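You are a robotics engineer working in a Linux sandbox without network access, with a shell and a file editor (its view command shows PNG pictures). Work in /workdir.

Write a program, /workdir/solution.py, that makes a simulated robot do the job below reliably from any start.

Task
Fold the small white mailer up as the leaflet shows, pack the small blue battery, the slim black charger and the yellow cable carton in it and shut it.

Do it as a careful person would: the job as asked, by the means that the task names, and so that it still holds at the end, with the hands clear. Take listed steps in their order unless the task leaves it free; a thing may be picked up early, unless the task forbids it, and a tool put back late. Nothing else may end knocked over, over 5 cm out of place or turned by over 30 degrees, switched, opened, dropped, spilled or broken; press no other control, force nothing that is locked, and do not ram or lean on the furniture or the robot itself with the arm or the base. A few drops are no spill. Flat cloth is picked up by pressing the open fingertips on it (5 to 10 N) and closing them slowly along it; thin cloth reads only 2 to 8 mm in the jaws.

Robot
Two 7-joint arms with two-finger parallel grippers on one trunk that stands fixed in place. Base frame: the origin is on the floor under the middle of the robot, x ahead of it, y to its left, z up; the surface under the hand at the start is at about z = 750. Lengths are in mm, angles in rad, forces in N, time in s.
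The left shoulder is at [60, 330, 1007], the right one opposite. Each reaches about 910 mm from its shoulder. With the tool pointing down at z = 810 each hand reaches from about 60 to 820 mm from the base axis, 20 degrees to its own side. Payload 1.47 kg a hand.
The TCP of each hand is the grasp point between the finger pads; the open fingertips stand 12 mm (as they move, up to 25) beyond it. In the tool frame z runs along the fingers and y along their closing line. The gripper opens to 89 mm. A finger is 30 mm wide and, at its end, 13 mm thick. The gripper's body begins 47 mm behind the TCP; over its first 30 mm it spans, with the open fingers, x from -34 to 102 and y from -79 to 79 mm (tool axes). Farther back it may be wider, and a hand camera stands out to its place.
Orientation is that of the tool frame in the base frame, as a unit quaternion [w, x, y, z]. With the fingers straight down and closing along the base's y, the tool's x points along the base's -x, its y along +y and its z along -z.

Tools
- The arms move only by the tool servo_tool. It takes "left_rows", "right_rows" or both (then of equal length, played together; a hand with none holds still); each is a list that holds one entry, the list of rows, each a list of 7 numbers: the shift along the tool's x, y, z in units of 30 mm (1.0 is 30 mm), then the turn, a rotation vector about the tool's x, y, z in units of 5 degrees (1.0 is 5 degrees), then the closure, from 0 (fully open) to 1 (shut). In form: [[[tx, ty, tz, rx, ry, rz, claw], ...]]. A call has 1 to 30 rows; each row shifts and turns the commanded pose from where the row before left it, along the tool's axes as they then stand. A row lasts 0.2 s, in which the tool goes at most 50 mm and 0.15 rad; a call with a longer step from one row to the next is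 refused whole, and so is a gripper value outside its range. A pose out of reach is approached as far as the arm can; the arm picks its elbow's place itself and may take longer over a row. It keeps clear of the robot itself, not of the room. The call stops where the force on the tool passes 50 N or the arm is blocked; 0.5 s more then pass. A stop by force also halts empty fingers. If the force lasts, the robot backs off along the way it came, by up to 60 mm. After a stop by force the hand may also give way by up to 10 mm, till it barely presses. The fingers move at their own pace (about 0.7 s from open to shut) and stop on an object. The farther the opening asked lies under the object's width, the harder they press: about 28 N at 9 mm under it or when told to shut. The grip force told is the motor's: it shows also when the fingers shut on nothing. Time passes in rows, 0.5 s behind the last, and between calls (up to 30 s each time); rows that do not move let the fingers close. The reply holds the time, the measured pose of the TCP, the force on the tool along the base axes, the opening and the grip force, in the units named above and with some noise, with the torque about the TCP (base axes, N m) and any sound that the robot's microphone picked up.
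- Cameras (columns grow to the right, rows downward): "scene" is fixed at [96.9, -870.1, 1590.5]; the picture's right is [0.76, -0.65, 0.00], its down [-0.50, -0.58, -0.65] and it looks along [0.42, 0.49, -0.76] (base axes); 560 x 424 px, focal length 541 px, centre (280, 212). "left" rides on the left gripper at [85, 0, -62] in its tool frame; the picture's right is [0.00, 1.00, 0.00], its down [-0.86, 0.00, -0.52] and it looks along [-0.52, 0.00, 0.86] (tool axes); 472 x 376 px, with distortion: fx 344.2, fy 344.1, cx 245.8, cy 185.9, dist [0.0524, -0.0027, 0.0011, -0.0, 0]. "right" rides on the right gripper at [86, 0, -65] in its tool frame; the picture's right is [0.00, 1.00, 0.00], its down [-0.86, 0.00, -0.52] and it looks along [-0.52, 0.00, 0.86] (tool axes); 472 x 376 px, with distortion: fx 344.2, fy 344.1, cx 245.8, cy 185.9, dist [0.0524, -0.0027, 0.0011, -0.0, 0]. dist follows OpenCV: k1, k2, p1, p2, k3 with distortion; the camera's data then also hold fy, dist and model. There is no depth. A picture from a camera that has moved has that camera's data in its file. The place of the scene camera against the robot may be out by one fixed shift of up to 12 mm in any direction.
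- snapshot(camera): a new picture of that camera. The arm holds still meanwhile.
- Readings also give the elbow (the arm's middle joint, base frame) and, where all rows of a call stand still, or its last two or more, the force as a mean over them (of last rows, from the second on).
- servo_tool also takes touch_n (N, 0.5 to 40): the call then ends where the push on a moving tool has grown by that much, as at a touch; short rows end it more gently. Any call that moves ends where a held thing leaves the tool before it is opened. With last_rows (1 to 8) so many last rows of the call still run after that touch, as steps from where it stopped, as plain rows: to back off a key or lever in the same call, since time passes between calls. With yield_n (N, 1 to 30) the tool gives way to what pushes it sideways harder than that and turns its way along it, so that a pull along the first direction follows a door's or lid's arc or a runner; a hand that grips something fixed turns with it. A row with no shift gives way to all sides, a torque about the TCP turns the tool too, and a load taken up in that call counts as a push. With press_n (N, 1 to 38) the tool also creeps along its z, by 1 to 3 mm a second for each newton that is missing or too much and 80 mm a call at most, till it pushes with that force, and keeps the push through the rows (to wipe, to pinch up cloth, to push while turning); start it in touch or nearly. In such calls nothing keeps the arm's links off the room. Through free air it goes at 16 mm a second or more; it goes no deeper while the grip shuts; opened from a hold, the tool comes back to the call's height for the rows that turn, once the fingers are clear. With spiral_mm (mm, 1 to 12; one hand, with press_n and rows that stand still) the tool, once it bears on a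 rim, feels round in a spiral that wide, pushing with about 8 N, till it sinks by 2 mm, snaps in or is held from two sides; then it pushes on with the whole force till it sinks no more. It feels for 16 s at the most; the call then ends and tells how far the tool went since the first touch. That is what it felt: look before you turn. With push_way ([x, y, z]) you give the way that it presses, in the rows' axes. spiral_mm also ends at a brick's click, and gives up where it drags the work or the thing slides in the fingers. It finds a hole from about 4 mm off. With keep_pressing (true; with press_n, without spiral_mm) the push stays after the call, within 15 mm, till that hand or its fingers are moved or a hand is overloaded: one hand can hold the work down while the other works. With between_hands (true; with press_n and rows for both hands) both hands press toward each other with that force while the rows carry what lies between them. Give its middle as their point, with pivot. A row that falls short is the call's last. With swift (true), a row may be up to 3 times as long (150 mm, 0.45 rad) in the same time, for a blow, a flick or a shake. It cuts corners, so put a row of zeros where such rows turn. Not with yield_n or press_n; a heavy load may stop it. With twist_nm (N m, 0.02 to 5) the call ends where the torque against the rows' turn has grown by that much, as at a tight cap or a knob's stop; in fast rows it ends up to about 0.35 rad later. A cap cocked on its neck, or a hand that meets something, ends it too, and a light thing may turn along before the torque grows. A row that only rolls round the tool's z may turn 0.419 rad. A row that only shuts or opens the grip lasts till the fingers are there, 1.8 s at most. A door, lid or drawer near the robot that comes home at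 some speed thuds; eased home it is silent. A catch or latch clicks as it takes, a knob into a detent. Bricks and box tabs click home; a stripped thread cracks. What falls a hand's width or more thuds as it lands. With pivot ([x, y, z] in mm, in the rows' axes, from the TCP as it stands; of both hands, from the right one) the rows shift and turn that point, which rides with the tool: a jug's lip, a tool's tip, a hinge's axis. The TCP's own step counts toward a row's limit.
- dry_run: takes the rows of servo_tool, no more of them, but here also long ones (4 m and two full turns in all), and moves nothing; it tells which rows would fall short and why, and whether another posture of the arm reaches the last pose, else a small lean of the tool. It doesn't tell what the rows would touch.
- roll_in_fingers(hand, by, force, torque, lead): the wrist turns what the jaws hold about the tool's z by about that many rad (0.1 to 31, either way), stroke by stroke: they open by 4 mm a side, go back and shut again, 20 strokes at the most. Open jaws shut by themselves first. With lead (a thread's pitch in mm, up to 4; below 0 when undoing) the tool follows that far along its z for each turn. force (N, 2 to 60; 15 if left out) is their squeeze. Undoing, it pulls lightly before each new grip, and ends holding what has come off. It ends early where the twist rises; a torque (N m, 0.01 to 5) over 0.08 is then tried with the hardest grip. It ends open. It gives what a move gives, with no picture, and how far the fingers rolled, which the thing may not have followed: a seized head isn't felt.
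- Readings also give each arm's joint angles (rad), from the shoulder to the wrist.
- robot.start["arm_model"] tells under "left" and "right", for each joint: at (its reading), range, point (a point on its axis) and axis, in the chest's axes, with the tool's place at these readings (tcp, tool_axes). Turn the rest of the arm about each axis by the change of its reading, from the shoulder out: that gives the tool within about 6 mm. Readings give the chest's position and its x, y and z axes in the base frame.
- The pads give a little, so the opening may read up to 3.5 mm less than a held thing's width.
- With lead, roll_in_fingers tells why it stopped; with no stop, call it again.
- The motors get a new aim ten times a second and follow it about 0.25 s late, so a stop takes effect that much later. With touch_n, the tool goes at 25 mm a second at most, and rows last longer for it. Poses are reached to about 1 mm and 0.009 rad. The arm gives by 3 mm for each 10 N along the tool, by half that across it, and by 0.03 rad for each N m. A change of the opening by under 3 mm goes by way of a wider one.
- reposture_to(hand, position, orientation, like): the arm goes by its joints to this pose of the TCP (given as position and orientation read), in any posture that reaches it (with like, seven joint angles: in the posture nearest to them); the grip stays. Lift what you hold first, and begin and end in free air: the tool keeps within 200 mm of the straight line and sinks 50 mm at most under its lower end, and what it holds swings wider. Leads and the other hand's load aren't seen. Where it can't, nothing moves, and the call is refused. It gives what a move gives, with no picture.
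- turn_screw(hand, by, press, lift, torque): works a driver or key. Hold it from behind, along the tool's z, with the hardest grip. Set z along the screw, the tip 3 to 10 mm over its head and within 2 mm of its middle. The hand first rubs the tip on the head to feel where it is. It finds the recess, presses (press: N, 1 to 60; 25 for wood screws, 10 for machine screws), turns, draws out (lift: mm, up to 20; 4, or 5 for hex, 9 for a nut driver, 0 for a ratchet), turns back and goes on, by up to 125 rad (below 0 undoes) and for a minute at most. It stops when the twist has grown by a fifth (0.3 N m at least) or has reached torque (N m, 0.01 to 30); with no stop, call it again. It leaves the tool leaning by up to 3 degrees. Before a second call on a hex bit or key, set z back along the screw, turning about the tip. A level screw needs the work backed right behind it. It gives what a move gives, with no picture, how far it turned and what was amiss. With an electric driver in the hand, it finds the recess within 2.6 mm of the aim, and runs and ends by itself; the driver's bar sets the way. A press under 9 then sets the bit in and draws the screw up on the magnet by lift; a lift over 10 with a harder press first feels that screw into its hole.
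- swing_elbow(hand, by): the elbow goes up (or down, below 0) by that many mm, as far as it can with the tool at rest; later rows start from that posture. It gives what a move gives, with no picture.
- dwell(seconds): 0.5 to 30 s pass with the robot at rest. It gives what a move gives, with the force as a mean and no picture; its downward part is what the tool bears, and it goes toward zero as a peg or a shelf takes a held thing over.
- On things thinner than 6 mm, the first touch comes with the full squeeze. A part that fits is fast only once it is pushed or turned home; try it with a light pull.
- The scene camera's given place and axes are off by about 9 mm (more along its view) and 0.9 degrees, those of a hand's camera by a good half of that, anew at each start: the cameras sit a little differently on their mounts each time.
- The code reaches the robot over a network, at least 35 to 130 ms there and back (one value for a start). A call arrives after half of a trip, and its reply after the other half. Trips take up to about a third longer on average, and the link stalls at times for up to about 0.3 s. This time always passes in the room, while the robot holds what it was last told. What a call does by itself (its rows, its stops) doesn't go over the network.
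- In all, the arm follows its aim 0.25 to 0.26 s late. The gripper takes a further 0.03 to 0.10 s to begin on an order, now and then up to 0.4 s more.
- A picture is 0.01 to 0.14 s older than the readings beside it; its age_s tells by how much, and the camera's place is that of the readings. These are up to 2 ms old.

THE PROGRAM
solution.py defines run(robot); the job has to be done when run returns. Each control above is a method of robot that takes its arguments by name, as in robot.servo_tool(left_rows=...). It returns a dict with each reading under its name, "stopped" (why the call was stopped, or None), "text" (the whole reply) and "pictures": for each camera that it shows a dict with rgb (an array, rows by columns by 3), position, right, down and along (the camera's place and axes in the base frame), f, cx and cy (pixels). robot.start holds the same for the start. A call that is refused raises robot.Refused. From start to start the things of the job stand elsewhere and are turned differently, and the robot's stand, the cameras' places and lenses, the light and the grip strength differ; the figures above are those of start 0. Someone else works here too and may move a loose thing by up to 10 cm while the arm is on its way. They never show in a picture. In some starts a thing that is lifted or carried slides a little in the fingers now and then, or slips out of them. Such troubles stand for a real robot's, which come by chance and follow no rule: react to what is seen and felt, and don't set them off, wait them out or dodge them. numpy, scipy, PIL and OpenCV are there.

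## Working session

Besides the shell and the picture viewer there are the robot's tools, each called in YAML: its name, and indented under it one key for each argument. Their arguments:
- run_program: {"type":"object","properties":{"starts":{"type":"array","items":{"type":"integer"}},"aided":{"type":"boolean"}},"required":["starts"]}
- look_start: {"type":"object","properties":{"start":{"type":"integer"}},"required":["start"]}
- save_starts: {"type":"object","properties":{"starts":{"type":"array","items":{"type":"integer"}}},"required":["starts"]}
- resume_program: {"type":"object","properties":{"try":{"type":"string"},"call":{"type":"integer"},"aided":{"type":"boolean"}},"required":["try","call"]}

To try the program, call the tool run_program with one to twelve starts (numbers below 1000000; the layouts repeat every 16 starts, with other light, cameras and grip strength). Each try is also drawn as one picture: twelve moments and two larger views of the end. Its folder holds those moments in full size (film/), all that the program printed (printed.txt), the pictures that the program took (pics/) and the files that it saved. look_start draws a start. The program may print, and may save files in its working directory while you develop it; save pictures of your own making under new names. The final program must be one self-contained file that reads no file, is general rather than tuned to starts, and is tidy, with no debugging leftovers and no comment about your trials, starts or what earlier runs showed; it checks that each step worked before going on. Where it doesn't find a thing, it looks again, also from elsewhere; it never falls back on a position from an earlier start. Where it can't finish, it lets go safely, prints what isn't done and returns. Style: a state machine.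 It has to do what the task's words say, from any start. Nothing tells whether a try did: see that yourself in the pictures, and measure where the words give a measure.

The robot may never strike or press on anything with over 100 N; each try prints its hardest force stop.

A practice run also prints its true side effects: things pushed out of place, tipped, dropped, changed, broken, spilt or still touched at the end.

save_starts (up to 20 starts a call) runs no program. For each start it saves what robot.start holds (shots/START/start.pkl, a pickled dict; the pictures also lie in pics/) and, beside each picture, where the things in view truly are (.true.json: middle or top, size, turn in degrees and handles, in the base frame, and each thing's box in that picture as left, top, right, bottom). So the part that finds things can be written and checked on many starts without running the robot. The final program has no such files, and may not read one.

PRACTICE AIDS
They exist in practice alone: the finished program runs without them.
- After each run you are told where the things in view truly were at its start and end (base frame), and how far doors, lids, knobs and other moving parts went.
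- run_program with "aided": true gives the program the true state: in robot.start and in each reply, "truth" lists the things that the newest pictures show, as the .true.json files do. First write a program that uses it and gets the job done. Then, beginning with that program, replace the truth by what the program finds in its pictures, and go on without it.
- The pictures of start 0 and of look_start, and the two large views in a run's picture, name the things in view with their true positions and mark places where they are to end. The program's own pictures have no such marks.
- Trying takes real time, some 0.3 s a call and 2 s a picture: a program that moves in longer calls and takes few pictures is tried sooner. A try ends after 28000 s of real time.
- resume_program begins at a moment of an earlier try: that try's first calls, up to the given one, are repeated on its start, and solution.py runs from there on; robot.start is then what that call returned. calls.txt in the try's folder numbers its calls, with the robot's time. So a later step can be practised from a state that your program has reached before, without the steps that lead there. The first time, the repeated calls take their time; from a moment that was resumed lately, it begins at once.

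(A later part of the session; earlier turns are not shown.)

```bash
cd /workdir && sed -n 1,440p dev/c_job.py
```

```text
# ---------------------------------------------------------------- the job

# Fingers astride the front wall: on which half, where along it and how low, the camera's azimuth,
# and how far the hand leans outwards and forwards.
Stance = namedtuple('Stance', 'side u z camera out tilt')
# How the flat blank is tackled: the hand that lifts and on which half, the azimuth that the other
# hand leans to, the lifting hand's camera azimuth and lean forwards and outwards, and its camera's
# azimuth for the pinch.
Plan = namedtuple('Plan', 'worker side azimuth lift pinch')
LIFTS = (90, 18, 0), (90, 18, 15), (270, 18, 0), (270, 6, 0), (270, 6, 15)
Hold = namedtuple('Hold', 'hand stance anchor')

SQUARE = -90.                        # the mailer's yaw with the lid away from the robot
OVER_LID = 245.
ON_FLOOR, ON_BACK_WALL = (-8., 24.), (-45., 84.)   # where the holding hand presses


def jaws(stance, width, up=0., v=0., rows=1):
    tilt = rot(X, stance.tilt)
    point = vec(0, -CREASE, up) + tilt @ vec(stance.u, v, stance.z)
    return mirrored(tip_at(point, tilt @ grip(stance.camera, 0, stance.out), width, rows), stance.side)


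def holding(spot, azimuth, z):
    """Shut fingers that lean away from the other hand, with their lowest edge over a spot."""
    return corner((*spot, z), grip(azimuth, azimuth, 25), -Z)


def on_front_wall(lift, angle, radius):
    """Shut fingers against the outside of the front wall."""
    def wall(radius):
        return vec(np.interp(angle, (21, 90), (24, 50)), -CREASE, CARD / 2) + rot(X, -angle) @ vec(0, -radius, -CARD / 2)

    camera, forwards, outwards = lift
    R = rot(Y, outwards) @ grip(camera, 270, forwards)
    point = wall(radius) if angle > 72 else wall(WALL) + R[:, 2] * min(WALL - radius, wall(WALL)[2] - 12)
    return corner(point, R, Y)


def behind_panel(R, hinge, azimuth, back, radius, clear=0.):
    """Shut fingers against the outside of an upright panel that points from `hinge` towards `azimuth`."""
    normal = flat(azimuth + 90 * back)
    half = TIP[0] * abs(R[:, 0] @ normal) + TIP[1] * abs(R[:, 1] @ normal)
    return tip_at(vec(*hinge) + radius * flat(azimuth) + (CARD / 2 + half + clear) * normal, R)


def from_the_side(azimuth, lean=69., roll=0.):
    """A nearly level hand with its camera up."""
    return grip(180 + azimuth + roll, azimuth, lean)


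def behind_front_ear(angle, out=0., clear=0.):
    R = from_the_side(np.interp(angle, (60, 140), (20, -3)), 65, np.interp(angle, (60, 140), (0, -14)))
    return behind_panel(R, (84.7 + out, -CREASE, 26), angle, -1, np.interp(angle, (110, 160), (32, 24)), clear)


def behind_back_ear(angle, out=0., clear=0.):
    R, give = from_the_side(np.interp(angle, (30, 90), (-22, -10))), np.interp(angle, (110, 150, 174), (0, 7, 12))
    hinge = 84.7 + out, CREASE + give, np.interp(angle, (30, 90), (30, 26))
    return behind_panel(R, hinge, -angle, 1, np.interp(angle, (50, 90), (38, 33)), clear)


def behind_wing(angle, out=0., clear=0.):
    R, v = from_the_side(np.interp(angle, (30, 90), (-22, -10))), np.interp(angle, (0, 70, 110, 150, 174), (56, 50, 54, 62, 68))
    return behind_panel(R, (77.3 + out, v, 100), -angle, 1, 36, clear)


def on_lid(lid, flap, along, outside=0.):
    """A point of the lid (along < 0) or of the flap, counted from their crease."""
    return vec(0, 55, 64) + rot(X, lid) @ (LID * Z) + rot(X, lid + flap * (along > 0)) @ vec(0, outside, along)


def gap(one, other):
    """The free space between two arms, each given by its elbow, its last two joints and its tool."""
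    one, other = (np.linspace(arm[:2], arm[1:3], 6).reshape(-1, 3) for arm in (one, other))
    return np.linalg.norm(one[:, None] - other, axis=2).min() - 115


def tightness(*margins):
    return sum(max(0, 40 - margin) ** 2 for margin in margins)


def clearance(p, R, width, obstacles):
    """How far a hand keeps from some cuboids, each a frame and two corners."""
    balls = np.array([(0, side * y, z, radius) for side in (-1, 1) for y, z, radius in (
        (width / 2 + 3, 10, 12), (width / 2 + 16, -28, 13), (62, -60, 17), (62, -85, 16))]
        + [(0, 0, -85, 42), (-38, 0, -105, 22), (0, 0, -150, 48), (0, 0, -215, 48), (85, 0, -68, 21), (65, 0, -112, 18)])
    centres = p + balls[:, :3] @ R.T
    return min((np.linalg.norm(frame.local(centres) - np.clip(frame.local(centres), low, high), axis=1) - balls[:, 3]).min()
               for frame, low, high in obstacles)


class Job:
    """The steps of the job.  Each raises Trouble if it did not work, and can then be begun again."""

    def __init__(self, robot):
        self.robot = robot
        self.hands = Hands(robot)
        self.eyes = Eyes(robot)
        self.angles = {}     # the creases as they are believed to stand
        self.edge = None     # the x of the table's front edge
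        self.home = None     # the place near that edge where the mailer is worked on
        self.held = None     # the hand on the front wall
        self.loose = {}      # where the things lie that are not packed yet
        self.packed = {}     # where the others lie in the mailer
        self.fence = {}      # the y up to which the table beside a thing is sure to be free
        self.lost = False    # whether the mailer has to be searched for

    # ------------------------------------------------------------ small moves

    def own(self, hand, *ways, **options):
        """Plays ways that are written for the right hand."""
        return self.hands.move(hand, *(mirrored(way, SIDE[hand]) for way in ways), **options)

    def travel(self, ways):
        self.hands.travel({hand: [mirrored(way, SIDE[hand]) for way in path] for hand, path in ways.items()})

    def within(self, frame, way):
        """A way that is given in another frame."""
        own = self.hands.frame
        return way._replace(p=own.local(frame.world(way.p)), R=own.axes.T @ frame.axes @ way.R)

    def ease(self, hand, frame, way):
        return self.hands.arm[hand].ease(frame.world(way.p), frame.axes @ way.R)

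    def land(self, hand, way, force, above=8., below=8.):
        """Comes down until the fingers touch, which they should do at `way`, and presses."""
        self.hands.move(hand, moved(way, 0, 0, above))
        if not self.hands.move(hand, moved(way, 0, 0, -below), step=2, touch_n=2.5):
            raise Trouble('there was nothing under the fingers')
        self.hands.press(hand, force)

    def withdraw(self):
        """Lets go of the mailer and takes both hands up."""
        self.release()
        hands = self.hands
        for hand in HANDS:
            way = hands.unloaded(hand, rows=2)
            if hands.tip(hand)[2] < 200:
                if hands.width(hand) > 1:
                    way = slow(way._replace(claw=claw_for(min(hands.width(hand) + 16, FULL_OPENING))), 4)
                back = drawn_back(slow(way, 1), 70)
                hands.move(hand, way, back, moved(back, 0, 0, max(0., 150 - back.p[2])))

    # ------------------------------------------------------------ looking

    def look(self, *hands):
        """Finds the mailer anew.  Returns the pictures, and how far it has moved in mm."""
        views, before = [self.eyes.view(hand) for hand in hands], self.hands.frame
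        place, angles, share = self.eyes.fit(views, before, self.angles)
        if share < 0.8:
            place, angles, share = max((place, angles, share), self.eyes.find_mailer(views, self.angles, before),
                                       key=lambda found: found[2])
        self.hands.seen(place, angles, share, before) #D
        if share < 0.55:
            self.lost = True
            raise Trouble('the mailer is not where it was')
        self.hands.frame, self.angles = place, angles
        if self.held:
            self.held = self.held._replace(anchor=self.hands.tip(self.held.hand))
        return views, norm(place.origin - before.origin) + 1.5 * abs(wrap(place.yaw - before.yaw))

    def views_from(self, poses):
        """Pictures from poses in the base frame."""
        self.hands.travel({hand: [self.within(BASE, way)] for hand, way in poses.items()})
        return [self.eyes.view(hand) for hand in poses]

    def survey(self):
        """Looks over the table from above, finds the mailer and the table's edge, and calibrates the cameras."""
        first = self.edge is None
        views = [self.eyes.view(hand, self.robot.start) for hand in HANDS] if first else []
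        for count, (x, y, z, camera, lean) in enumerate(
                ((360, 130, 400, 180, 12), (480, 220, 330, 120, 0), (520, 110, 380, 180, 18), (400, 250, 400, 150, 0))):
            views += self.views_from({hand: tip_at((x, -side * y, z), grip(180 + side * (180 - camera), 0, lean), FULL_OPENING)
                                      for hand, side in SIDE.items()})
            if not count:
                continue
            place, angles, share = self.eyes.find_mailer(views[-4:], self.angles)
            if first:
                place, angles, share = self.eyes.fit(views, place, angles, calibrate=True)
                self.edge = self.eyes.table_edge(views, 0.)
            self.hands.seen(place, angles, share, place); log('edge', self.edge, {h: np.round(m, 1).tolist() for h, m in self.eyes.mount.items()}) #D
            if share > 0.6 and self.edge:
                self.hands.frame, self.angles, self.lost = place, angles, False
                self.home = self.home or Frame(max(self.edge + 70, 350.), np.clip(place.y - 20, -45, 90), SQUARE)
                return
            views = views[-2:]
        self.edge = None if first else self.edge
        raise Trouble('the mailer is not to be seen')

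    def check_folded(self, views, *names):
        for name in names:
            if max(self.eyes.stands_out(view, self.hands.frame, self.angles, name) for view in views) > 0.5:
                self.angles[name] = 0.
                raise Trouble(f'the {name} still stands out')

    # ------------------------------------------------------------ holding the front wall

    def pinch(self, hand, stance):
        closing = ((42, -8), (30, -7), (20, -6), (12, -4), (6, -1.5), (0, 0), (0, 0), (0, 0), (0, 0))
        self.hands.move(hand, jaws(stance, 42, 100 - stance.z, -8), jaws(stance, 42, 76 - stance.z, -8))
        if self.hands.move(hand, jaws(stance, 42, 52 - stance.z, -8), step=5, touch_n=5):
            raise Trouble('the fingers met the top of the front wall')
        self.hands.move(hand, *(jaws(stance, width, 0, v) for width, v in closing))
        self.held = Hold(hand, stance, self.hands.tip(hand))
        self.hands.say('pinched', [hand], fw=90 - stance.tilt) #D
        self.check_hold()

    def check_hold(self):
        if not 1.2 < self.hands.width(self.held.hand) < 6:
            raise Trouble('the front wall is not in the fingers')

    def follow(self):
        """Moves the mailer's frame along with the fingers that hold it."""
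        frame = self.hands.frame
        x, y, _ = frame.world(self.hands.tip(self.held.hand) - self.held.anchor)
        self.hands.frame = Frame(x, y, frame.yaw)

    def release(self):
        if not self.held:
            return
        self.follow()
        (hand, stance, _), self.held = self.held, None
        up = self.hands.tip(hand)[2] - stance.z + 1
        opening = ((8, -2), (16, -5), (28, -7), (42, -8), (42, -8))
        self.hands.move(hand, jaws(stance, 0, up, rows=2), *(jaws(stance, width, up, v) for width, v in opening),
                        jaws(stance, 42, 100 - stance.z, -8))
        self.hands.say('released', [hand]) #D

    def hold(self, hand, low):
        """The hand clamps the front wall, brings the mailer before the other hand and holds it down.

        A `low` hold reaches to the floor and has its camera outwards, clear of a hand over the side wall.
        """
        hands, worker = self.hands, OTHER[hand]
        stance = Stance(SIDE[hand], 50, 8.5, 0, 7, 4) if low else Stance(SIDE[hand], 40, 30, 180, 0, 5)
        inward, outward = viewing((60, -10, 20), grip(175, 0, 35), 290), viewing((50, -20, 20), grip(350, 0, 7), 320)
        if not self.held or self.held[:2] != (hand, stance):
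            self.release()
            self.travel({worker: self.by_way_of_side(worker, tip_at((190, -30, 180), grip(175, 0, 15))),
                         hand: self.by_way_of_side(hand, outward if low else inward)})
            self.look(hand)
            self.pinch(hand, stance)
        place, frame = self.home, hands.frame
        if norm(place.origin - frame.origin) > 15 or abs(wrap(place.yaw - frame.yaw)) > 6:
            way = hands.unloaded(hand, 8 * Z, rows=2)
            hands.move(hand, way, self.within(place, way), self.within(place, moved(way, 0, 0, -8)), step=30, turn=0.06)
            hands.frame = place
            self.check_hold()
        hands.press(hand, 14)
        self.follow()
        self.travel({worker: [inward]})
        hands.say('held') #D
        self.look(worker)
        if abs(self.held.anchor[1] + CREASE) > 10:
            raise Trouble('the mailer has slid in the fingers')

    def by_way_of_side(self, hand, way):
        """A path that does any large roll beside the mailer."""
        up = mirrored(self.hands.risen(hand, 150), SIDE[hand])
        camera, goal = lean_and_camera(up.R)[1], lean_and_camera(way.R)[1]
        if abs(wrap(goal - camera)) < 50:
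            return [up, way]
        return [up, tip_at((160, -30, 175), grip(camera)), tip_at((170, -20, 175), grip(goal)), way]

    # ------------------------------------------------------------ front and back wall

    def carry_path(self):
        """The places on the way to the work place: the blank is turned near the table's edge, where there is room."""
        start, goal = self.hands.frame, self.home
        turn = wrap(goal.yaw - start.yaw)
        if abs(turn) < 45:
            return [Frame(*(vec(*start) + t * vec(goal.x - start.x, goal.y - start.y, turn))) for t in (0, 0.5, 1)]
        return [start] + [Frame(max(goal.x, 400.), goal.y + math.copysign(20, turn), start.yaw + t * turn)
                          for t in np.linspace(0, 1, 2 + int(abs(turn) / 18))] + [goal]

    def plan(self):
        """Shares out the work on the flat blank so that the arms keep clear of their limits and of each other."""
        frame, options = self.hands.frame, []

        def trial(hand, side, *ways):
            tried = [self.ease(hand, frame, mirrored(way, side)) for way in ways]
            return min(ease for ease, _ in tried), [arm for _, arm in tried]

        for worker, side in itertools.product(HANDS, (-1, 1)):
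            holds = {azimuth: trial(OTHER[worker], side, holding(ON_FLOOR, azimuth, 0), holding(ON_BACK_WALL, azimuth, 0))
                     for azimuth in (95, 110, 130, 150)}
            lifts = {lift: trial(worker, side, corner((22, -118, 0), grip(lift[0]), Y), on_front_wall(lift, 21, 48),
                                 on_front_wall(lift, 140, 55)) for lift in LIFTS}
            for pinch in (0, 180):
                way = jaws(Stance(1, 50, 7, pinch, 0, 0), 0)
                pinching = trial(worker, side, way, moved(way, 0, 43, 83))
                carrying = min(self.ease(worker, place, mirrored(self.aloft(way), side))[0] for place in self.carry_path())
                for (azimuth, hold), (lift, lifting) in itertools.product(holds.items(), lifts.items()):
                    margins = (hold[0], lifting[0], pinching[0], carrying, gap(hold[1][1], pinching[1][1]),
                               min(gap(hold[1][0], arm) for arm in lifting[1]))
                    unusual = 2 * (side != SIDE[worker]) + LIFTS.index(lift) + abs(azimuth - 110) / 20
                    options.append((tightness(*margins) + 100 * unusual, Plan(worker, side, azimuth, lift, pinch)))
                    self.dbg = getattr(self, 'dbg', {}); self.dbg[options[-1]] = np.round(margins) #D
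        log('plan', min(options)[1], self.dbg[min(options)]) #D
        return min(options)[1]

    @staticmethod
    def aloft(way):
        """The pinching hand's pose for carrying, tipped so that the blank does not droop."""
        return moved(turned(way, vec(0, -CREASE, 0), rot(X, 16)), 0, 0, 48)

    def over_blank(self, plan, spot, target, camera):
        """Takes one hand over the spot that it is to hold, and the other to where it sees the target best."""
        hands, holder, frame = self.hands, OTHER[plan.worker], self.hands.frame
        hold = mirrored(holding(spot, plan.azimuth, 25), plan.side)
        above = hands.in_reach(holder, drawn_back(hold, 110))
        arms = [self.ease(holder, frame, way)[1] for way in (hold, above)]

        def cost(way):
            ease, arm = self.ease(plan.worker, frame, way)
            return tightness(ease, *(gap(arm, other) - 20 for other in arms)) + 5000 * (1 + (way.R @ GAZE)[2])

        views = [hands.in_reach(plan.worker, mirrored(viewing(target, grip(camera, *lean), 300), plan.side))
                 for lean in [(0, 0)] + [(azimuth, 20) for azimuth in range(camera + 90, camera + 271, 45)]]
        hands.travel({holder: [above], plan.worker: [min(views, key=cost)]})

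    def approach_blank(self, plan, spot, target):
        """One hand presses the blank down at a spot, and the other looks whether it is still there."""
        hands, holder = self.hands, OTHER[plan.worker]
        self.over_blank(plan, spot, target, plan.lift[0])
        self.look(plan.worker)
        hands.move(holder, mirrored(holding(spot, plan.azimuth, 30), plan.side))
        self.land(holder, mirrored(holding(spot, plan.azimuth, CARD), plan.side), 30, above=14)
        hands.say('held') #D
        if self.look(plan.worker)[1] > 12:
            raise Trouble('the blank has been moved')

    def lever(self, plan):
        """Pushes on the front wall's edge and lifts it by friction.  Returns the angle that it reached."""
        hands, worker, holder, push = self.hands, plan.worker, OTHER[plan.worker], 14.
        way = mirrored(corner((22, -CREASE - WALL - 4, 0), grip(plan.lift[0]), Y), plan.side)
        hands.move(worker, moved(way, 0, -4, 45), moved(way, 0, 0, 18), moved(way, 0, 0, 5), slow(moved(way, 0, 0, -0.6), 2))
        for _ in range(8):
            height = hands.tip(worker)[2]
            lift = 0.7 if hands.force(worker)[2] > 2.5 else 0.3 - height if height > 0.5 else 0.
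            hands.go({worker: [hands.aim(worker, (0, 3.5, lift), rows=2)],
                      holder: [hands.bearing(holder, vec(0, 3 - 0.4 * hands.force(worker)[1], 32))]})
            hands.say('push') #D
            if hands.mock: return 50. #D
            if -hands.force(worker)[1] > 0.7 * push:
                break
        else:
            return 0.
        start, angle = hands.tip(worker), 0.
        for count in range(14):
            out, further = rot(X, -angle) @ -Y, rot(X, -angle - min(4 + 3.5 * count, 12, 52 - angle)) @ -Y
            shift = (WALL - push / 1.6) * (further - out) - out * np.clip((push - hands.force(worker) @ out) / 2, -3, 4)
            hands.move(worker, hands.aim(worker, shift, rows=3))
            hands.say('up', [worker]) #D
            if hands.force(worker) @ out < push / 4:
                break
            _, forward, up = hands.tip(worker) - start
            angle = heading((WALL - forward, up))
            if angle > 48:
                break
        return angle

    def fold_front_wall(self):
        hands, plan = self.hands, self.plan()
        worker, holder = plan.worker, OTHER[plan.worker]
        self.approach_blank(plan, ON_FLOOR, (10, -70, 0))
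        if self.angles.get('front', 0.) < 15:
            angle = self.lever(plan)
            self.angles['front'] = max(0., 0.585 * (angle - 14))
            hands.move(worker, hands.aim(worker, (0, -25, 12), rows=2))
            if angle < 38:
                raise Trouble('the front wall slipped off the fingers')
        path = [mirrored(on_front_wall(plan.lift, angle, np.interp(angle, (72, 130), (46, 55))), plan.side)
                for angle in np.linspace(21, 130, 14)]
        hands.move(worker, moved(path[0], 0, -12, 30), moved(path[0], 0, -12, 0))
        hands.say('behind', fw=21) #D
        hands.move(worker, *path)
        hands.say('over', fw=130) #D
        for down in (12, 6, 5, 5):
            hands.move(worker, hands.aim(worker, (0, 1, -down), rows=3))
            hands.say('down', fw=146) #D
            if hands.force(worker)[2] > 19:
                break
        pressed = hands.force(worker)[2]
        hands.move(worker, slow(path[-1], 2), path[-4], path[-7], path[-9], moved(path[-9], 0, -10, 42))
        hands.move(holder, hands.unloaded(holder, 10 * Z, rows=2), drawn_back(hands.unloaded(holder, 20 * Z), 60))
        hands.say('rest', fw=80) #D
        if pressed < 5 and not hands.mock:
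            raise Trouble('the front wall was not under the fingers')
        self.angles.update({'front': 80., 'left front ear': -11., 'right front ear': -11.})

    def take_blank(self, plan):
        stance = Stance(plan.side, 50, 7, plan.pinch, 0, 0)
        if not self.held:
            self.over_blank(plan, ON_BACK_WALL, (20, -10, 10), plan.pinch)
            self.look(plan.worker)
            self.pinch(plan.worker, stance)

    def break_back_crease(self):
        """Lifts the floor by the front wall while the back wall is held down, so that the lid will stand off the table."""
        hands, plan = self.hands, self.plan()
        worker, holder = plan.worker, OTHER[plan.worker]
        self.take_blank(plan)
        hands.move(holder, mirrored(holding(ON_BACK_WALL, plan.azimuth, 25), plan.side))
        self.land(holder, mirrored(holding(ON_BACK_WALL, plan.azimuth, CARD), plan.side), 25)
        way = hands.aim(worker)
        arc = {angle: moved(way, 0, 2 * CREASE * (1 - cosd(angle)), 2 * CREASE * sind(angle)) for angle in range(55)}
        hands.move(worker, *(arc[angle] for angle in (5, 11, 17, 23, 29, 35, 42, 48, 54, 54)))
        hands.say('reverse') #D
        self.check_hold()
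        hands.move(worker, *(arc[angle] for angle in (45, 36, 28, 20)))
        hands.go({holder: [hands.aim(holder, 20 * Z, rows=3), hands.in_reach(holder, drawn_back(hands.aim(holder, 60 * Z), 100))],
                  worker: [slow(arc[20], 3), slow(arc[0], 2)]})
        hands.say('let go', bw=19) #D
        self.angles['back'] = 19.

    def carry(self):
        """Carries the blank by its front wall to where both hands reach all of it."""
        hands = self.hands
        if not self.held:
            self.take_blank(self.plan())
        worker, path = self.held.hand, self.carry_path()
        aside = mirrored(tip_at((260, 30, 230), grip(10)), SIDE[OTHER[worker]])
        hands.travel({OTHER[worker]: [hands.risen(OTHER[worker], 200), self.within(self.home, aside)]})
        way = hands.aim(worker)
        hands.move(worker, slow(self.within(path[0], self.aloft(way)), 4))
        hands.say('lifted', [worker]) #D
        for place in path[1:]:
            hands.move(worker, self.within(place, self.aloft(way)), step=25, turn=0.08)
            self.check_hold()
        hands.move(worker, slow(self.within(path[-1], way), 5))
        hands.frame = path[-1]
        hands.say('carried', [worker]) #D
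        self.release()

    def fold_back_wall(self):
        """The left hand lifts the lid by its end and folds the back wall over while the right holds the blank down."""
```

```bash
cd /workdir && sed -n 441,887p dev/c_job.py
```

```text
        hands = self.hands
        hold = holding((170, 0), 0, CARD)

        def at(angle, radius, back=0.):
            def wall(radius):
                return vec(-10, CREASE + back, CARD / 2) + rot(X, angle) @ vec(0, radius, -CARD / 2)
            R = rot(X, np.interp(angle, (22, 70), (12, 0))) @ grip(90, 0, 15)
            return corner(wall(radius) if angle > 90 else wall(217) - (217 - radius) * Z, R, -Y)

        self.travel({RIGHT: self.by_way_of_side(RIGHT, drawn_back(hold, 150)),
                     LEFT: self.by_way_of_side(LEFT, viewing((0, 40, 10), grip(10, 0, 0), 340))})
        self.look(LEFT)
        if norm(hands.frame.origin - self.home.origin) > 35 or abs(wrap(hands.frame.yaw - SQUARE)) > 12:
            raise Trouble('the blank is not at the work place', back_to='carry the blank')
        hands.move(RIGHT, moved(hold, 0, 0, 25))
        self.land(RIGHT, hold, 28)
        if self.look(LEFT)[1] > 12:
            raise Trouble('the blank has been moved')
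        if self.angles['back'] < 11:
            raise Trouble('the lid lies on the table', back_to='break the back crease')
        start = self.angles['back'] + 3
        first = at(start, 190, 22)
        self.travel({LEFT: [moved(first, 0, 0, 120)]})
        self.own(LEFT, first)
        hands.say('behind') #D
        up = [at(angle, 190) for angle in np.linspace(start, 118, 17)]
        down = [at(*point) for point in ((124, 175), (128, 150), (131, 125), (132, 100), (132, 78), (132, 55))]
        self.own(LEFT, *up)
        hands.say('118', bw=118) #D
        self.own(LEFT, *down)
        hands.say('132', bw=132) #D
        for angle in (143, 150, 156, 161, 165, 169, 173, 177):
            self.own(LEFT, slow(at(angle, 56), 3))
            _, v, z = hands.tip(LEFT)
            hands.say('down', bw=150) #D
            if hands.force(LEFT)[2] > 27 or heading((CREASE - v + TIP[0], z - 5)) < 23:
                break
        self.own(LEFT, slow(down[-1], 2), *down[-2::-1], up[-1])
        hands.say('118', bw=118) #D
        self.own(LEFT, *(at(angle, 190) for angle in (108, 98, 88, 78, 70)), at(70, 245), tip_at((100, 70, 250), grip(110)))
        hands.move(RIGHT, hands.unloaded(RIGHT, 10 * Z, rows=2), drawn_back(hands.unloaded(RIGHT, 20 * Z), 100))
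        hands.say('rest', bw=80) #D
        self.angles.update({'back': 80., 'left back ear': -15., 'right back ear': -15.})

    # ------------------------------------------------------------ ears, wings and sides

    def swing_in(self, hand, at):
        """Folds an upright panel right round against its wall, from where it springs back to square."""
        self.own(hand, at(0, clear=27))
        self.hands.say('behind') #D
        self.own(hand, *(at(angle) for angle in (*range(0, 160, 12), 160, 165, 170, 174)))
        self.hands.say('round') #D
        self.own(hand, *(at(angle) for angle in (155, 135, 115, 95, 85)), at(85, out=48))
        self.hands.say('rest') #D

    def fold_ears(self, hand):
        self.hold(OTHER[hand], low=hand == LEFT)
        for name, at in (('front', behind_front_ear), ('back', behind_back_ear)):
            if self.angles[f'{hand} {name} ear'] < 60:
                start = at(0, 34, 30)
                above = [tip_at((165, -30, 110), start.R)] if self.hands.tip(hand)[2] > 100 else []
                self.travel({hand: above + [start]})
                self.swing_in(hand, at)
                self.angles[f'{hand} {name} ear'] = 88.
                self.hands.say('ear', **{hand[0] + name[0] + 'e': 88}) #D
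                self.follow()

    def raise_side(self, hand):
        """Tips the mailer to get a finger under the side's end, and lifts the side upright."""
        hands, holder, R = self.hands, OTHER[hand], from_the_side(-10, 56)

        def at(u, z):
            return mirrored(corner((u, -18, z), R, Z), SIDE[hand])

        def under(angle):
            return at(*(vec(88.2, CARD / 2, 0) + np.interp(angle, (30, 80), (112, 106)) * flat(angle) + CARD / 2 * flat(angle - 90))[:2])

        down = hands.unloaded(holder, rows=4)
        up = turned(down, vec(88 * SIDE[holder], 0, -2), rot(Y, 10 * SIDE[holder]))
        hands.go({hand: [at(190, 70), at(245, 55), at(245, 30)], holder: [down, moved(up, 0, 0, 1)]})
        hands.say('aloft') #D
        hands.move(hand, at(198, 30))
        hands.go({hand: [under(angle) for angle in (17, 20, 23, 26, 29)], holder: [slow(down, 5)]})
        hands.say('lifted', **{hand[0] + 'ow': 25}) #D
        hands.move(holder, hands.bearing(holder, 14 * Z))
        self.follow()
        hands.move(hand, *(under(angle) for angle in (36, 44, 52, 60, 69, 77, 86, 94)))
        hands.say('raised', **{hand[0] + 'ow': 88}) #D

    def roll_over(self, hand):
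        """The inner finger rolls the side over the ears while the outer one catches the outer wall; then they squeeze."""
        def at(u, z, lean, width=0., rows=1, camera=None):
            """The edge of the inner pad is at u and z."""
            R = grip(camera or np.interp(lean, (8, 24), (270, 252)), 0, lean)
            return tip_at(vec(u, -12, z) + R[:, 1] * math.copysign(width / 2, R[0, 1]), R, width, rows)

        self.own(hand, at(97, 99, 30, camera=175), at(99, 99, 12, camera=200), at(97, 99, 12, camera=255))
        self.hands.say('turned') #D
        self.own(hand, at(84, 99, 16), at(72, 96, 21), at(62, 89, 24), *(at(57, 83, 24, width) for width in (0, 12, 25, 38, 48, 48)))
        self.hands.say('opened', **{hand[0] + 'wt': 60}) #D
        self.own(hand, *(at(*point, 48, 2) for point in ((51, 75, 23), (48, 66.5, 19), (45, 56, 13), (43, 45, 8))))
        self.hands.say('over', **{hand[0] + 'wt': 90, hand[0] + 'iw': 30}) #D
        self.own(hand, *(at(90.5 - width, z, lean, width, 2) for width, z, lean in ((45, 33, 4), (43, 21, 0), (41, 9, 0))))
        self.hands.say('low', **{hand[0] + 'iw': 60}) #D
        self.own(hand, *(at(min(90.5 - width, SIDE_WALL - width / 2), z, 0, width) for width, z in (
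            (34, 8), (27, 8), (20, 8), (13, 9), (6, 10), (0, 11), (0, 12), (0, 12), (0, 12))))
        self.hands.say('squeezed', **{hand[0] + 'iw': 90}) #D
        squeezed, (u, v, z) = self.hands.width(hand), self.hands.tip(hand)
        self.own(hand, *(tip_at((abs(u) - max(0, width - 26) / 2, v, z + up), grip(270), width)
                         for width, up in ((14, 1), (26, 1), (30, 1), (30, 1), (30, 30), (30, 72))))
        if not 6.5 < squeezed < 13 and not self.hands.mock:
            raise Trouble('the side wall was not in the fingers')

    def seat_tab(self, hand):
        """Presses on top of the side wall, so that its tab clicks into the floor's slot."""
        hands, way = self.hands, tip_at((SIDE_WALL, -8, RIM), grip(270))
        self.own(hand, slow(moved(way, 0, 0, 24), 2), slow(moved(way, 0, 0, 4), 2))
        for _ in range(6):
            hands.move(hand, hands.aim(hand, -4 * Z, rows=2))
            hands.say('press') #D
            if hands.mock: break #D
            if hands.force(hand)[2] > 11:
                break
        height = hands.tip(hand)[2]
        hands.move(hand, hands.aim(hand, 70 * Z, rows=3))
        if abs(height - RIM) > 4:
            raise Trouble('the side wall does not stand')

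    def fold_side(self, hand):
        hands = self.hands
        self.hold(OTHER[hand], low=True)
        self.check_folded(self.look(hand)[0], f'{hand} front ear', f'{hand} back ear')
        R = from_the_side(-22)
        if self.angles['back'] < 83 or hand == LEFT:
            # The side only rolls over a back wall that stands upright; a push on the wing stands it up.
            self.travel({hand: [tip_at((165, 30, 115), R)]})
            self.own(hand, *(tip_at((u, v, 105), R, rows=rows) for u, v, rows in (
                (160, 125, 1), (112, 125, 1), (112, 95, 1), (112, 75, 1), (112, 55, 2), (112, 68, 2), (112, 90, 1), (170, 90, 1))))
            hands.say('stood', bw=86) #D
            self.angles['back'] = 86.
        hands.heard = ''
        self.raise_side(hand)
        self.roll_over(hand)
        self.seat_tab(hand)
        if 'click' not in hands.heard and not hands.mock:
            raise Trouble('the tab did not click')
        self.angles.update({'front': 86., f'{hand} outer': 90., f'{hand} top': 90., f'{hand} inner': 90.})

    def fold_wing(self, hand):
        R = from_the_side(-10)
        self.hold(OTHER[hand], low=False)
        self.travel({hand: [tip_at((170, -10, 125), R), behind_wing(0, 50, 28)]})
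        self.swing_in(hand, behind_wing)
        self.angles[f'{hand} wing'] = 90.
        self.hands.say('wing', **{hand[0] + 'lw': 90}) #D
        self.travel({hand: [tip_at((150, 0, 170), R), viewing((60, 20, 60), grip(175, 0, 35), 290)]})
        self.check_folded(self.look(hand)[0], f'{hand} wing')

    # ------------------------------------------------------------ packing

    def obstacles(self, thing):
        """The mailer, the other things, and whatever may stand beyond the things on the right and at the back."""
        frame, far = self.hands.frame, 2000.
        return [(frame, (-90, -60, 0), (90, 60, RIM)), (frame, (-132, 45, 0), (132, 90, 160)), (frame, (-78, 45, 0), (78, 95, 222)),
                (BASE, (self.edge + 455, -far, 0), (far, far, 130)), (BASE, (self.edge + 200, -far, 0), (far, self.fence[thing], 270))] \
            + [(place, (-other.width / 2, -other.length / 2, 0), (other.width / 2, other.length / 2, other.height))
               for other, place in self.loose.items() if other is not thing]

    def room(self, hand, thing, place, way):
        """The least margin of a hand that comes straight down to a thing."""
        obstacles, margins = self.obstacles(thing), []
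        for up in (0, OVER_LID / 2, OVER_LID):
            p, R = place.world(way.p + up * Z), place.axes @ way.R
            margins.append(clearance(p, R, FULL_OPENING * (1 - way.claw), obstacles))
        if min(margins) > -10:
            margins += [self.ease(hand, place, moved(way, 0, 0, up))[0] for up in (0, OVER_LID)]
        return min(margins)

    def best_grasp(self, hand, thing, place):
        """The margin and the pose of the better grasp across a thing's width."""
        ways = [tip_at((0, 0, thing.height - 10), grip(camera, camera, 10), thing.width + 24) for camera in (90, 270)]
        return max(((self.room(hand, thing, place, way), way) for way in ways), key=lambda option: option[0])

    def park(self, *hands):
        """Takes hands to their own sides, higher than the lid."""
        self.travel({hand: [mirrored(self.hands.risen(hand, 150), SIDE[hand]), tip_at((220, 10, OVER_LID), grip(250))] for hand in hands})

    def seek_things(self):
        """Finds the things that are not packed yet."""
        self.park(*HANDS)
        x = self.hands.frame.x + 130
        for shift, y, lean in ((0, 170, 0), (-60, 260, 10), (40, 110, 15), (-150, 200, 20)):
            views = self.views_from({hand: tip_at((x + shift, self.hands.frame.y - side * y, 300), grip(180 - 15 * side, 0, lean)) for hand, side in SIDE.items()})
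            self.loose = {}
            for thing in (BATTERY, CHARGER, CARTON):
                if thing not in self.packed:
                    score, place = max(self.eyes.find_thing([view], thing, (self.edge + 230, view.eye[1]), 300) for view in views)
                    self.hands.saw(thing, score, place) #D
                    if score > 0.5:
                        self.loose[thing] = place
                        self.fence.setdefault(thing, min(place.y - 40, self.hands.frame.y - 250))
            if len(self.loose) + len(self.packed) == 3:
                break

    def look_closer(self, hand, thing):
        """Finds a thing anew from just above it."""
        before = self.loose[thing]
        score, place = self.eyes.find_thing([self.eyes.view(hand)], thing, before, 45)
        self.hands.saw(thing, score, place) #D
        place = place._replace(yaw=before.yaw + wrap(2 * (place.yaw - before.yaw)) / 2)
        if score < 0.45 or norm(place.origin - before.origin) > 20 or abs(place.yaw - before.yaw) > 20:
            raise Trouble(f'the {thing.name} is not where it was')
        self.loose[thing] = place
        return place

    def drag_clear(self, hand, thing):
        """Presses on top of a thing that is too far off or hemmed in, and drags it to where it can be grasped."""
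        hands, start, goals = self.hands, self.loose[thing], []
        obstacles = self.obstacles(thing)
        for distance, azimuth in itertools.product((45, 85, 125, 165), range(60, 301, 20)):
            path = start.origin + np.linspace(0.25, 1, 4)[:, None] * distance * flat(azimuth)
            gap = min(np.linalg.norm(frame.local(path) - np.clip(frame.local(path), low, high), axis=1).min()
                      for frame, low, high in obstacles)
            goal = Frame(*path[-1, :2], start.yaw)
            margin = min(gap - thing.length / 2, 15)
            if margin > -10:
                goals.append((min(margin, self.best_grasp(hand, thing, goal)[0]) - distance / 20, goal))
        if not goals:
            raise Trouble(f'the {thing.name} is hemmed in')
        goal = max(goals)[1]
        ways = [corner((0, 0, thing.height), grip(azimuth + flip, azimuth, lean), -Z)
                for azimuth in range(0, 360, 30) for lean, flip in ((15, 0), (25, 0), (35, 180))]
        way = max(ways, key=lambda way: min(self.room(hand, thing, place, way) for place in (start, goal)))
        log('drag', thing.name, np.round(start), np.round(goal), max(goals)[0], [round(self.room(hand, thing, place, way)) for place in (start, goal)]) #D
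        hands.travel({hand: [self.within(start, moved(way, 0, 0, up)) for up in (OVER_LID, 110)]})
        self.land(hand, self.within(self.look_closer(hand, thing), way), 8, above=12)
        shift = (goal.origin - self.loose[thing].origin) @ hands.frame.axes
        hands.move(hand, hands.aim(hand, shift), step=8)
        hands.say('dragged', [hand]) #D
        hands.move(hand, hands.aim(hand, 15 * Z, rows=2), hands.aim(hand, OVER_LID * Z))
        self.loose[thing] = goal._replace(yaw=self.loose[thing].yaw)

    def check_grasp(self, hand, thing):
        if abs(self.hands.width(hand) - thing.width + 1) > 4 and not self.hands.mock:
            raise Trouble(f'the {thing.name} is not in the fingers')

    def pick(self, hand, thing):
        hands = self.hands
        if self.best_grasp(hand, thing, self.loose[thing])[0] < 5:
            self.drag_clear(hand, thing)
        margin, way = self.best_grasp(hand, thing, self.loose[thing])
        log('grasp', thing.name, round(margin), round(heading((self.loose[thing].axes @ way.R)[:, 0]))) #D
        if margin < -5:
            raise Trouble(f'there is no room to grasp the {thing.name}')
        hands.travel({hand: [self.within(self.loose[thing], moved(way, 0, 0, up)) for up in (OVER_LID, 110)]})
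        way = self.within(self.look_closer(hand, thing), way)
        hands.move(hand, moved(way, 0, 0, 22))
        if hands.move(hand, way, step=5, touch_n=4):
            raise Trouble(f'the fingers met the top of the {thing.name}')
        shut = tip_at(way.p + way.R[:, 2] * tip_length(way.claw), way.R, thing.width)._replace(claw=1.)
        hands.move(hand, slow(shut, 3), slow(shut, 2))
        hands.say('gripped', [hand]) #D
        self.check_grasp(hand, thing)
        hands.move(hand, slow(moved(shut, 0, 0, 40), 2), moved(shut, 0, 0, OVER_LID))
        self.check_grasp(hand, thing)

    def look_inside(self, hand):
        """Looks straight down into the mailer."""
        way = viewing((0, 35, 10), grip(270, 90, 20), 360)
        self.hands.travel({hand: [way._replace(claw=self.hands.claw[hand])]})
        return self.look(hand)[0]

    def put(self, hand, thing, u, push):
        """Sets the held thing down in the mailer at `u`, and pushes it on to one side."""
        hands, R = self.hands, grip(270, 270, 10)

        def at(u, z, width, rows=1):
            return tip_at((u, 3, z), R, width, rows)

        def held(z):
            return at(u, z, thing.width)._replace(claw=1.)

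        self.look_inside(hand)
        self.check_grasp(hand, thing)
        low = thing.height - 10 + CARD if push else CHARGER.height + CARD + 4.5   # between the others the fingers stay above them
        hands.move(hand, moved(held(OVER_LID), 0, -25, 0), held(130), held(90))
        hands.move(hand, held(low), step=5, touch_n=4)
        hands.say('down', [hand]) #D
        if hands.tip(hand)[2] > low + 4:
            self.set_aside(hand, thing)
            raise Trouble(f'something is in the way of the {thing.name}')
        ways = [at(u, low, thing.width + 8, 4), at(u, 30, thing.width + 8, 2)]
        if push:
            inner, last = u - push * (thing.width / 2 + 19), push * (71 - thing.width - 13)
            ways += [at(inner, 30, 0, 3), at(inner, 12, 0, 2), at(last, 12, 0, 6), at(last - 6 * push, 14, 0)]
        hands.move(hand, *ways, drawn_back(slow(ways[-1], 2), 90), moved(drawn_back(ways[-1], 90), 0, -10, OVER_LID - 100))

    def set_aside(self, hand, thing):
        """Takes the held thing out of the mailer and lays it on the table beside it."""
        hands = self.hands
        way = tip_at((190 * SIDE[hand], -5, 0), grip(270, 270, 10), thing.width)._replace(claw=1.)
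        hands.move(hand, hands.aim(hand, (130 - hands.tip(hand)[2]) * Z), moved(way, 0, 0, 130), moved(way, 0, 0, 35))
        hands.move(hand, moved(way, 0, 0, 4), step=5, touch_n=3)

    def pack(self, thing, u, push):
        self.release()
        if thing not in self.loose:
            self.seek_things()
        if thing not in self.loose:
            raise Trouble(f'the {thing.name} is not to be seen')
        hand = LEFT if self.loose[thing].y > self.hands.frame.y else RIGHT
        self.park(OTHER[hand])
        self.pick(hand, thing)
        if not push:
            u = sum(place.x - math.copysign(other.width / 2, place.x) for other, place in self.packed.items()) / 2
        self.put(hand, thing, u, push)
        frame = self.hands.frame
        score, place = self.eyes.find_thing(self.look_inside(hand), thing, frame, 70, packed=True)
        self.hands.saw(thing, score, place) #D
        del self.loose[thing]
        if score < 0.45:
            raise Trouble(f'the {thing.name} is not in the mailer')
        self.packed[thing] = Frame(*self.hands.frame.local(place.origin)[:2], wrap(2 * (place.yaw - self.hands.frame.yaw)) / 2)
        log('packed', np.round(self.packed[thing])) #D

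    # ------------------------------------------------------------ the lid

    def lean_on_wall(self):
        """The right hand holds the mailer down by the top of its side wall, clear of the lid."""
        if self.hands.mock and self.angles.get('flap'): return #D
        if self.hands.force(RIGHT)[2] > 10:
            return
        self.hold(LEFT, low=False)
        way = corner((85.5, 0, RIM), grip(175, -5, 82), -Z)
        self.travel({RIGHT: [moved(way, 50, 0, 70)]})
        self.own(RIGHT, moved(way, 30, 0, 22), moved(way, 0, 0, 10), slow(way, 2))
        self.hands.press(RIGHT, 22)
        self.hands.say('leaning') #D
        if abs(self.hands.tip(RIGHT)[2] - RIM - TIP[0]) > 5 and not self.hands.mock:
            raise Trouble('the side wall is not under the fingers')
        self.release()

    def fold_flap(self):
        """The left hand pinches the flap from its side and rolls it over."""
        def at(flap, width=0., u=46):
            return tip_at(on_lid(0, flap, 33) + vec(u, 1, 0), rot(X, flap) @ grip(0, 0, 90), width)

        self.lean_on_wall()
        self.travel({LEFT: [tip_at((150, -30, 170), grip(180, 0, 30)), tip_at((190, 20, 200), grip(90, 0, 45)), at(0, 50, 150), at(0, 50, 100)]})
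        self.own(LEFT, at(0, 50), *(at(0, width) for width in (30, 15, 0, 0, 0)))
        self.hands.say('pinched') #D
        if not 1.2 < self.hands.width(LEFT) < 6 and not self.hands.mock:
            raise Trouble('the flap is not in the fingers')
        self.own(LEFT, *(at(flap) for flap in np.linspace(7, 92, 12)))
        self.hands.say('flap', tf=90) #D
        self.own(LEFT, *(at(flap) for flap in np.linspace(85, 48, 6)), at(48, 12), at(48, 24), at(48, 24), at(48, 24, 110))
        self.hands.say('let go', tf=45) #D
        self.angles['flap'] = 45.

    def shut_lid(self):
        """Open fingers astride the crease fold the flap under and steer it in behind the front wall; then they press."""
        hands = self.hands

        def astride(lid, flap):
            front, rear = on_lid(lid, flap, 35, CARD / 2), on_lid(lid, flap, -34, 3.5)
            tilt, width = rot(X, max(-30., heading((rear - front)[1:]))), min(56., norm(rear - front))
            return tip_at(front + tilt @ Y * width / 2 - 6 * X, tilt @ grip(180), width, 2)

        def on_top(lid, tilt, width=0., back=34., rows=2):
            """The rear finger is on the lid."""
            return tip_at(on_lid(lid, 0, -back, CARD / 2) - rot(X, tilt) @ Y * width / 2 - 6 * X, rot(X, tilt) @ grip(180), width, rows)

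        self.lean_on_wall()
        first = slow(astride(0, 46), 1)
        self.travel({LEFT: [moved(first, 130, 0, 45), moved(first, 0, 0, 45), moved(first, 0, 0, 12)]})
        hands.say('above') #D
        self.own(LEFT, *(astride(*angles) for angles in ((2, 50), (8, 60), (13, 75), (16, 90), (20, 104), (30, 109))))
        hands.say('under', l=25, tf=110) #D
        self.own(LEFT, *(astride(*angles) for angles in ((42, 110), (52, 110), (57, 110), (61, 110), (66, 108))))
        hands.say('steered', l=64) #D
        self.own(LEFT, on_top(69, 15, 48), on_top(72, 0, 52), on_top(73, -20, 50), *(on_top(73, -22, width, rows=1) for width in (35, 18, 0, 0)))
        hands.say('on top', l=72, tf=100) #D
        for lid in (78, 84, 88, 92, 95, 98, 101):
            self.own(LEFT, on_top(lid, min(0, lid - 92), back=26))
            hands.say(f'lid {lid}', l=min(lid, 90), tf=90) #D
            if hands.force(LEFT)[2] > 12:
                break
        height = hands.tip(LEFT)[2]
        hands.move(LEFT, hands.aim(LEFT, 12 * Z, rows=4), hands.aim(LEFT, 70 * Z, rows=3))
        hands.move(RIGHT, hands.aim(RIGHT, 25 * Z, rows=3), hands.aim(RIGHT, (60, 0, 70), rows=2))
        hands.say('free') #D
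        if height > RIM + 4:
            raise Trouble('the lid does not go down')
        self.angles.update(back=90., lid=90., flap=90.)
        self.travel({LEFT: [viewing((0, 0, RIM), grip(175, 0, 25), 300)], RIGHT: [tip_at((220, 0, 180), grip(175, 0, 30))]})
        self.look(LEFT)
        hands.say('end') #D
        if self.angles['back'] + self.angles['lid'] < 172:
            raise Trouble('the lid has sprung open')


STEPS = (
    ('find the mailer', Job.survey),
    ('fold the front wall', Job.fold_front_wall),
    ('break the back crease', Job.break_back_crease),
    ('carry the blank', Job.carry),
    ('fold the back wall', Job.fold_back_wall),
    ('fold the right ears', Job.fold_ears, RIGHT),
    ('fold the left ears', Job.fold_ears, LEFT),
    ('fold the left side', Job.fold_side, LEFT),
    ('fold the right side', Job.fold_side, RIGHT),
    ('pack the charger', Job.pack, CHARGER, -17., -1),
    ('pack the cable carton', Job.pack, CARTON, 15., 1),
    ('pack the battery', Job.pack, BATTERY, 0., 0),
    ('fold the left wing', Job.fold_wing, LEFT),
    ('fold the right wing', Job.fold_wing, RIGHT),
    ('fold the flap', Job.fold_flap),
    ('shut the lid', Job.shut_lid))
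TRIES = 3


def run(robot):
    job, names = Job(robot), [step[0] for step in STEPS]
    state, failures = 0, dict.fromkeys(names, 0)
    while state < len(STEPS):
        name, step, *arguments = STEPS[state]
        log('==', name, 'cpu %.0f' % time.process_time()) #D
        if name == STOP: return #D
        try:
            if job.lost:
                job.survey()
            step(job, *arguments)
            state += 1
        except (Trouble, robot.Refused) as trouble:
            print(f'Trouble in "{name}": {trouble}')
            log('TROUBLE', trouble); job.hands.say('trouble') #D
            failures[name] += 1
            job.loose = {}
            try:
                job.withdraw()
            except (Trouble, robot.Refused):
                failures[name] = TRIES
            if failures[name] >= TRIES:
                print('Not done: ' + ', '.join(names[state:]))
                return
            state = names.index(getattr(trouble, 'back_to', None) or name)
    print('The mailer is folded, packed and shut.')
```

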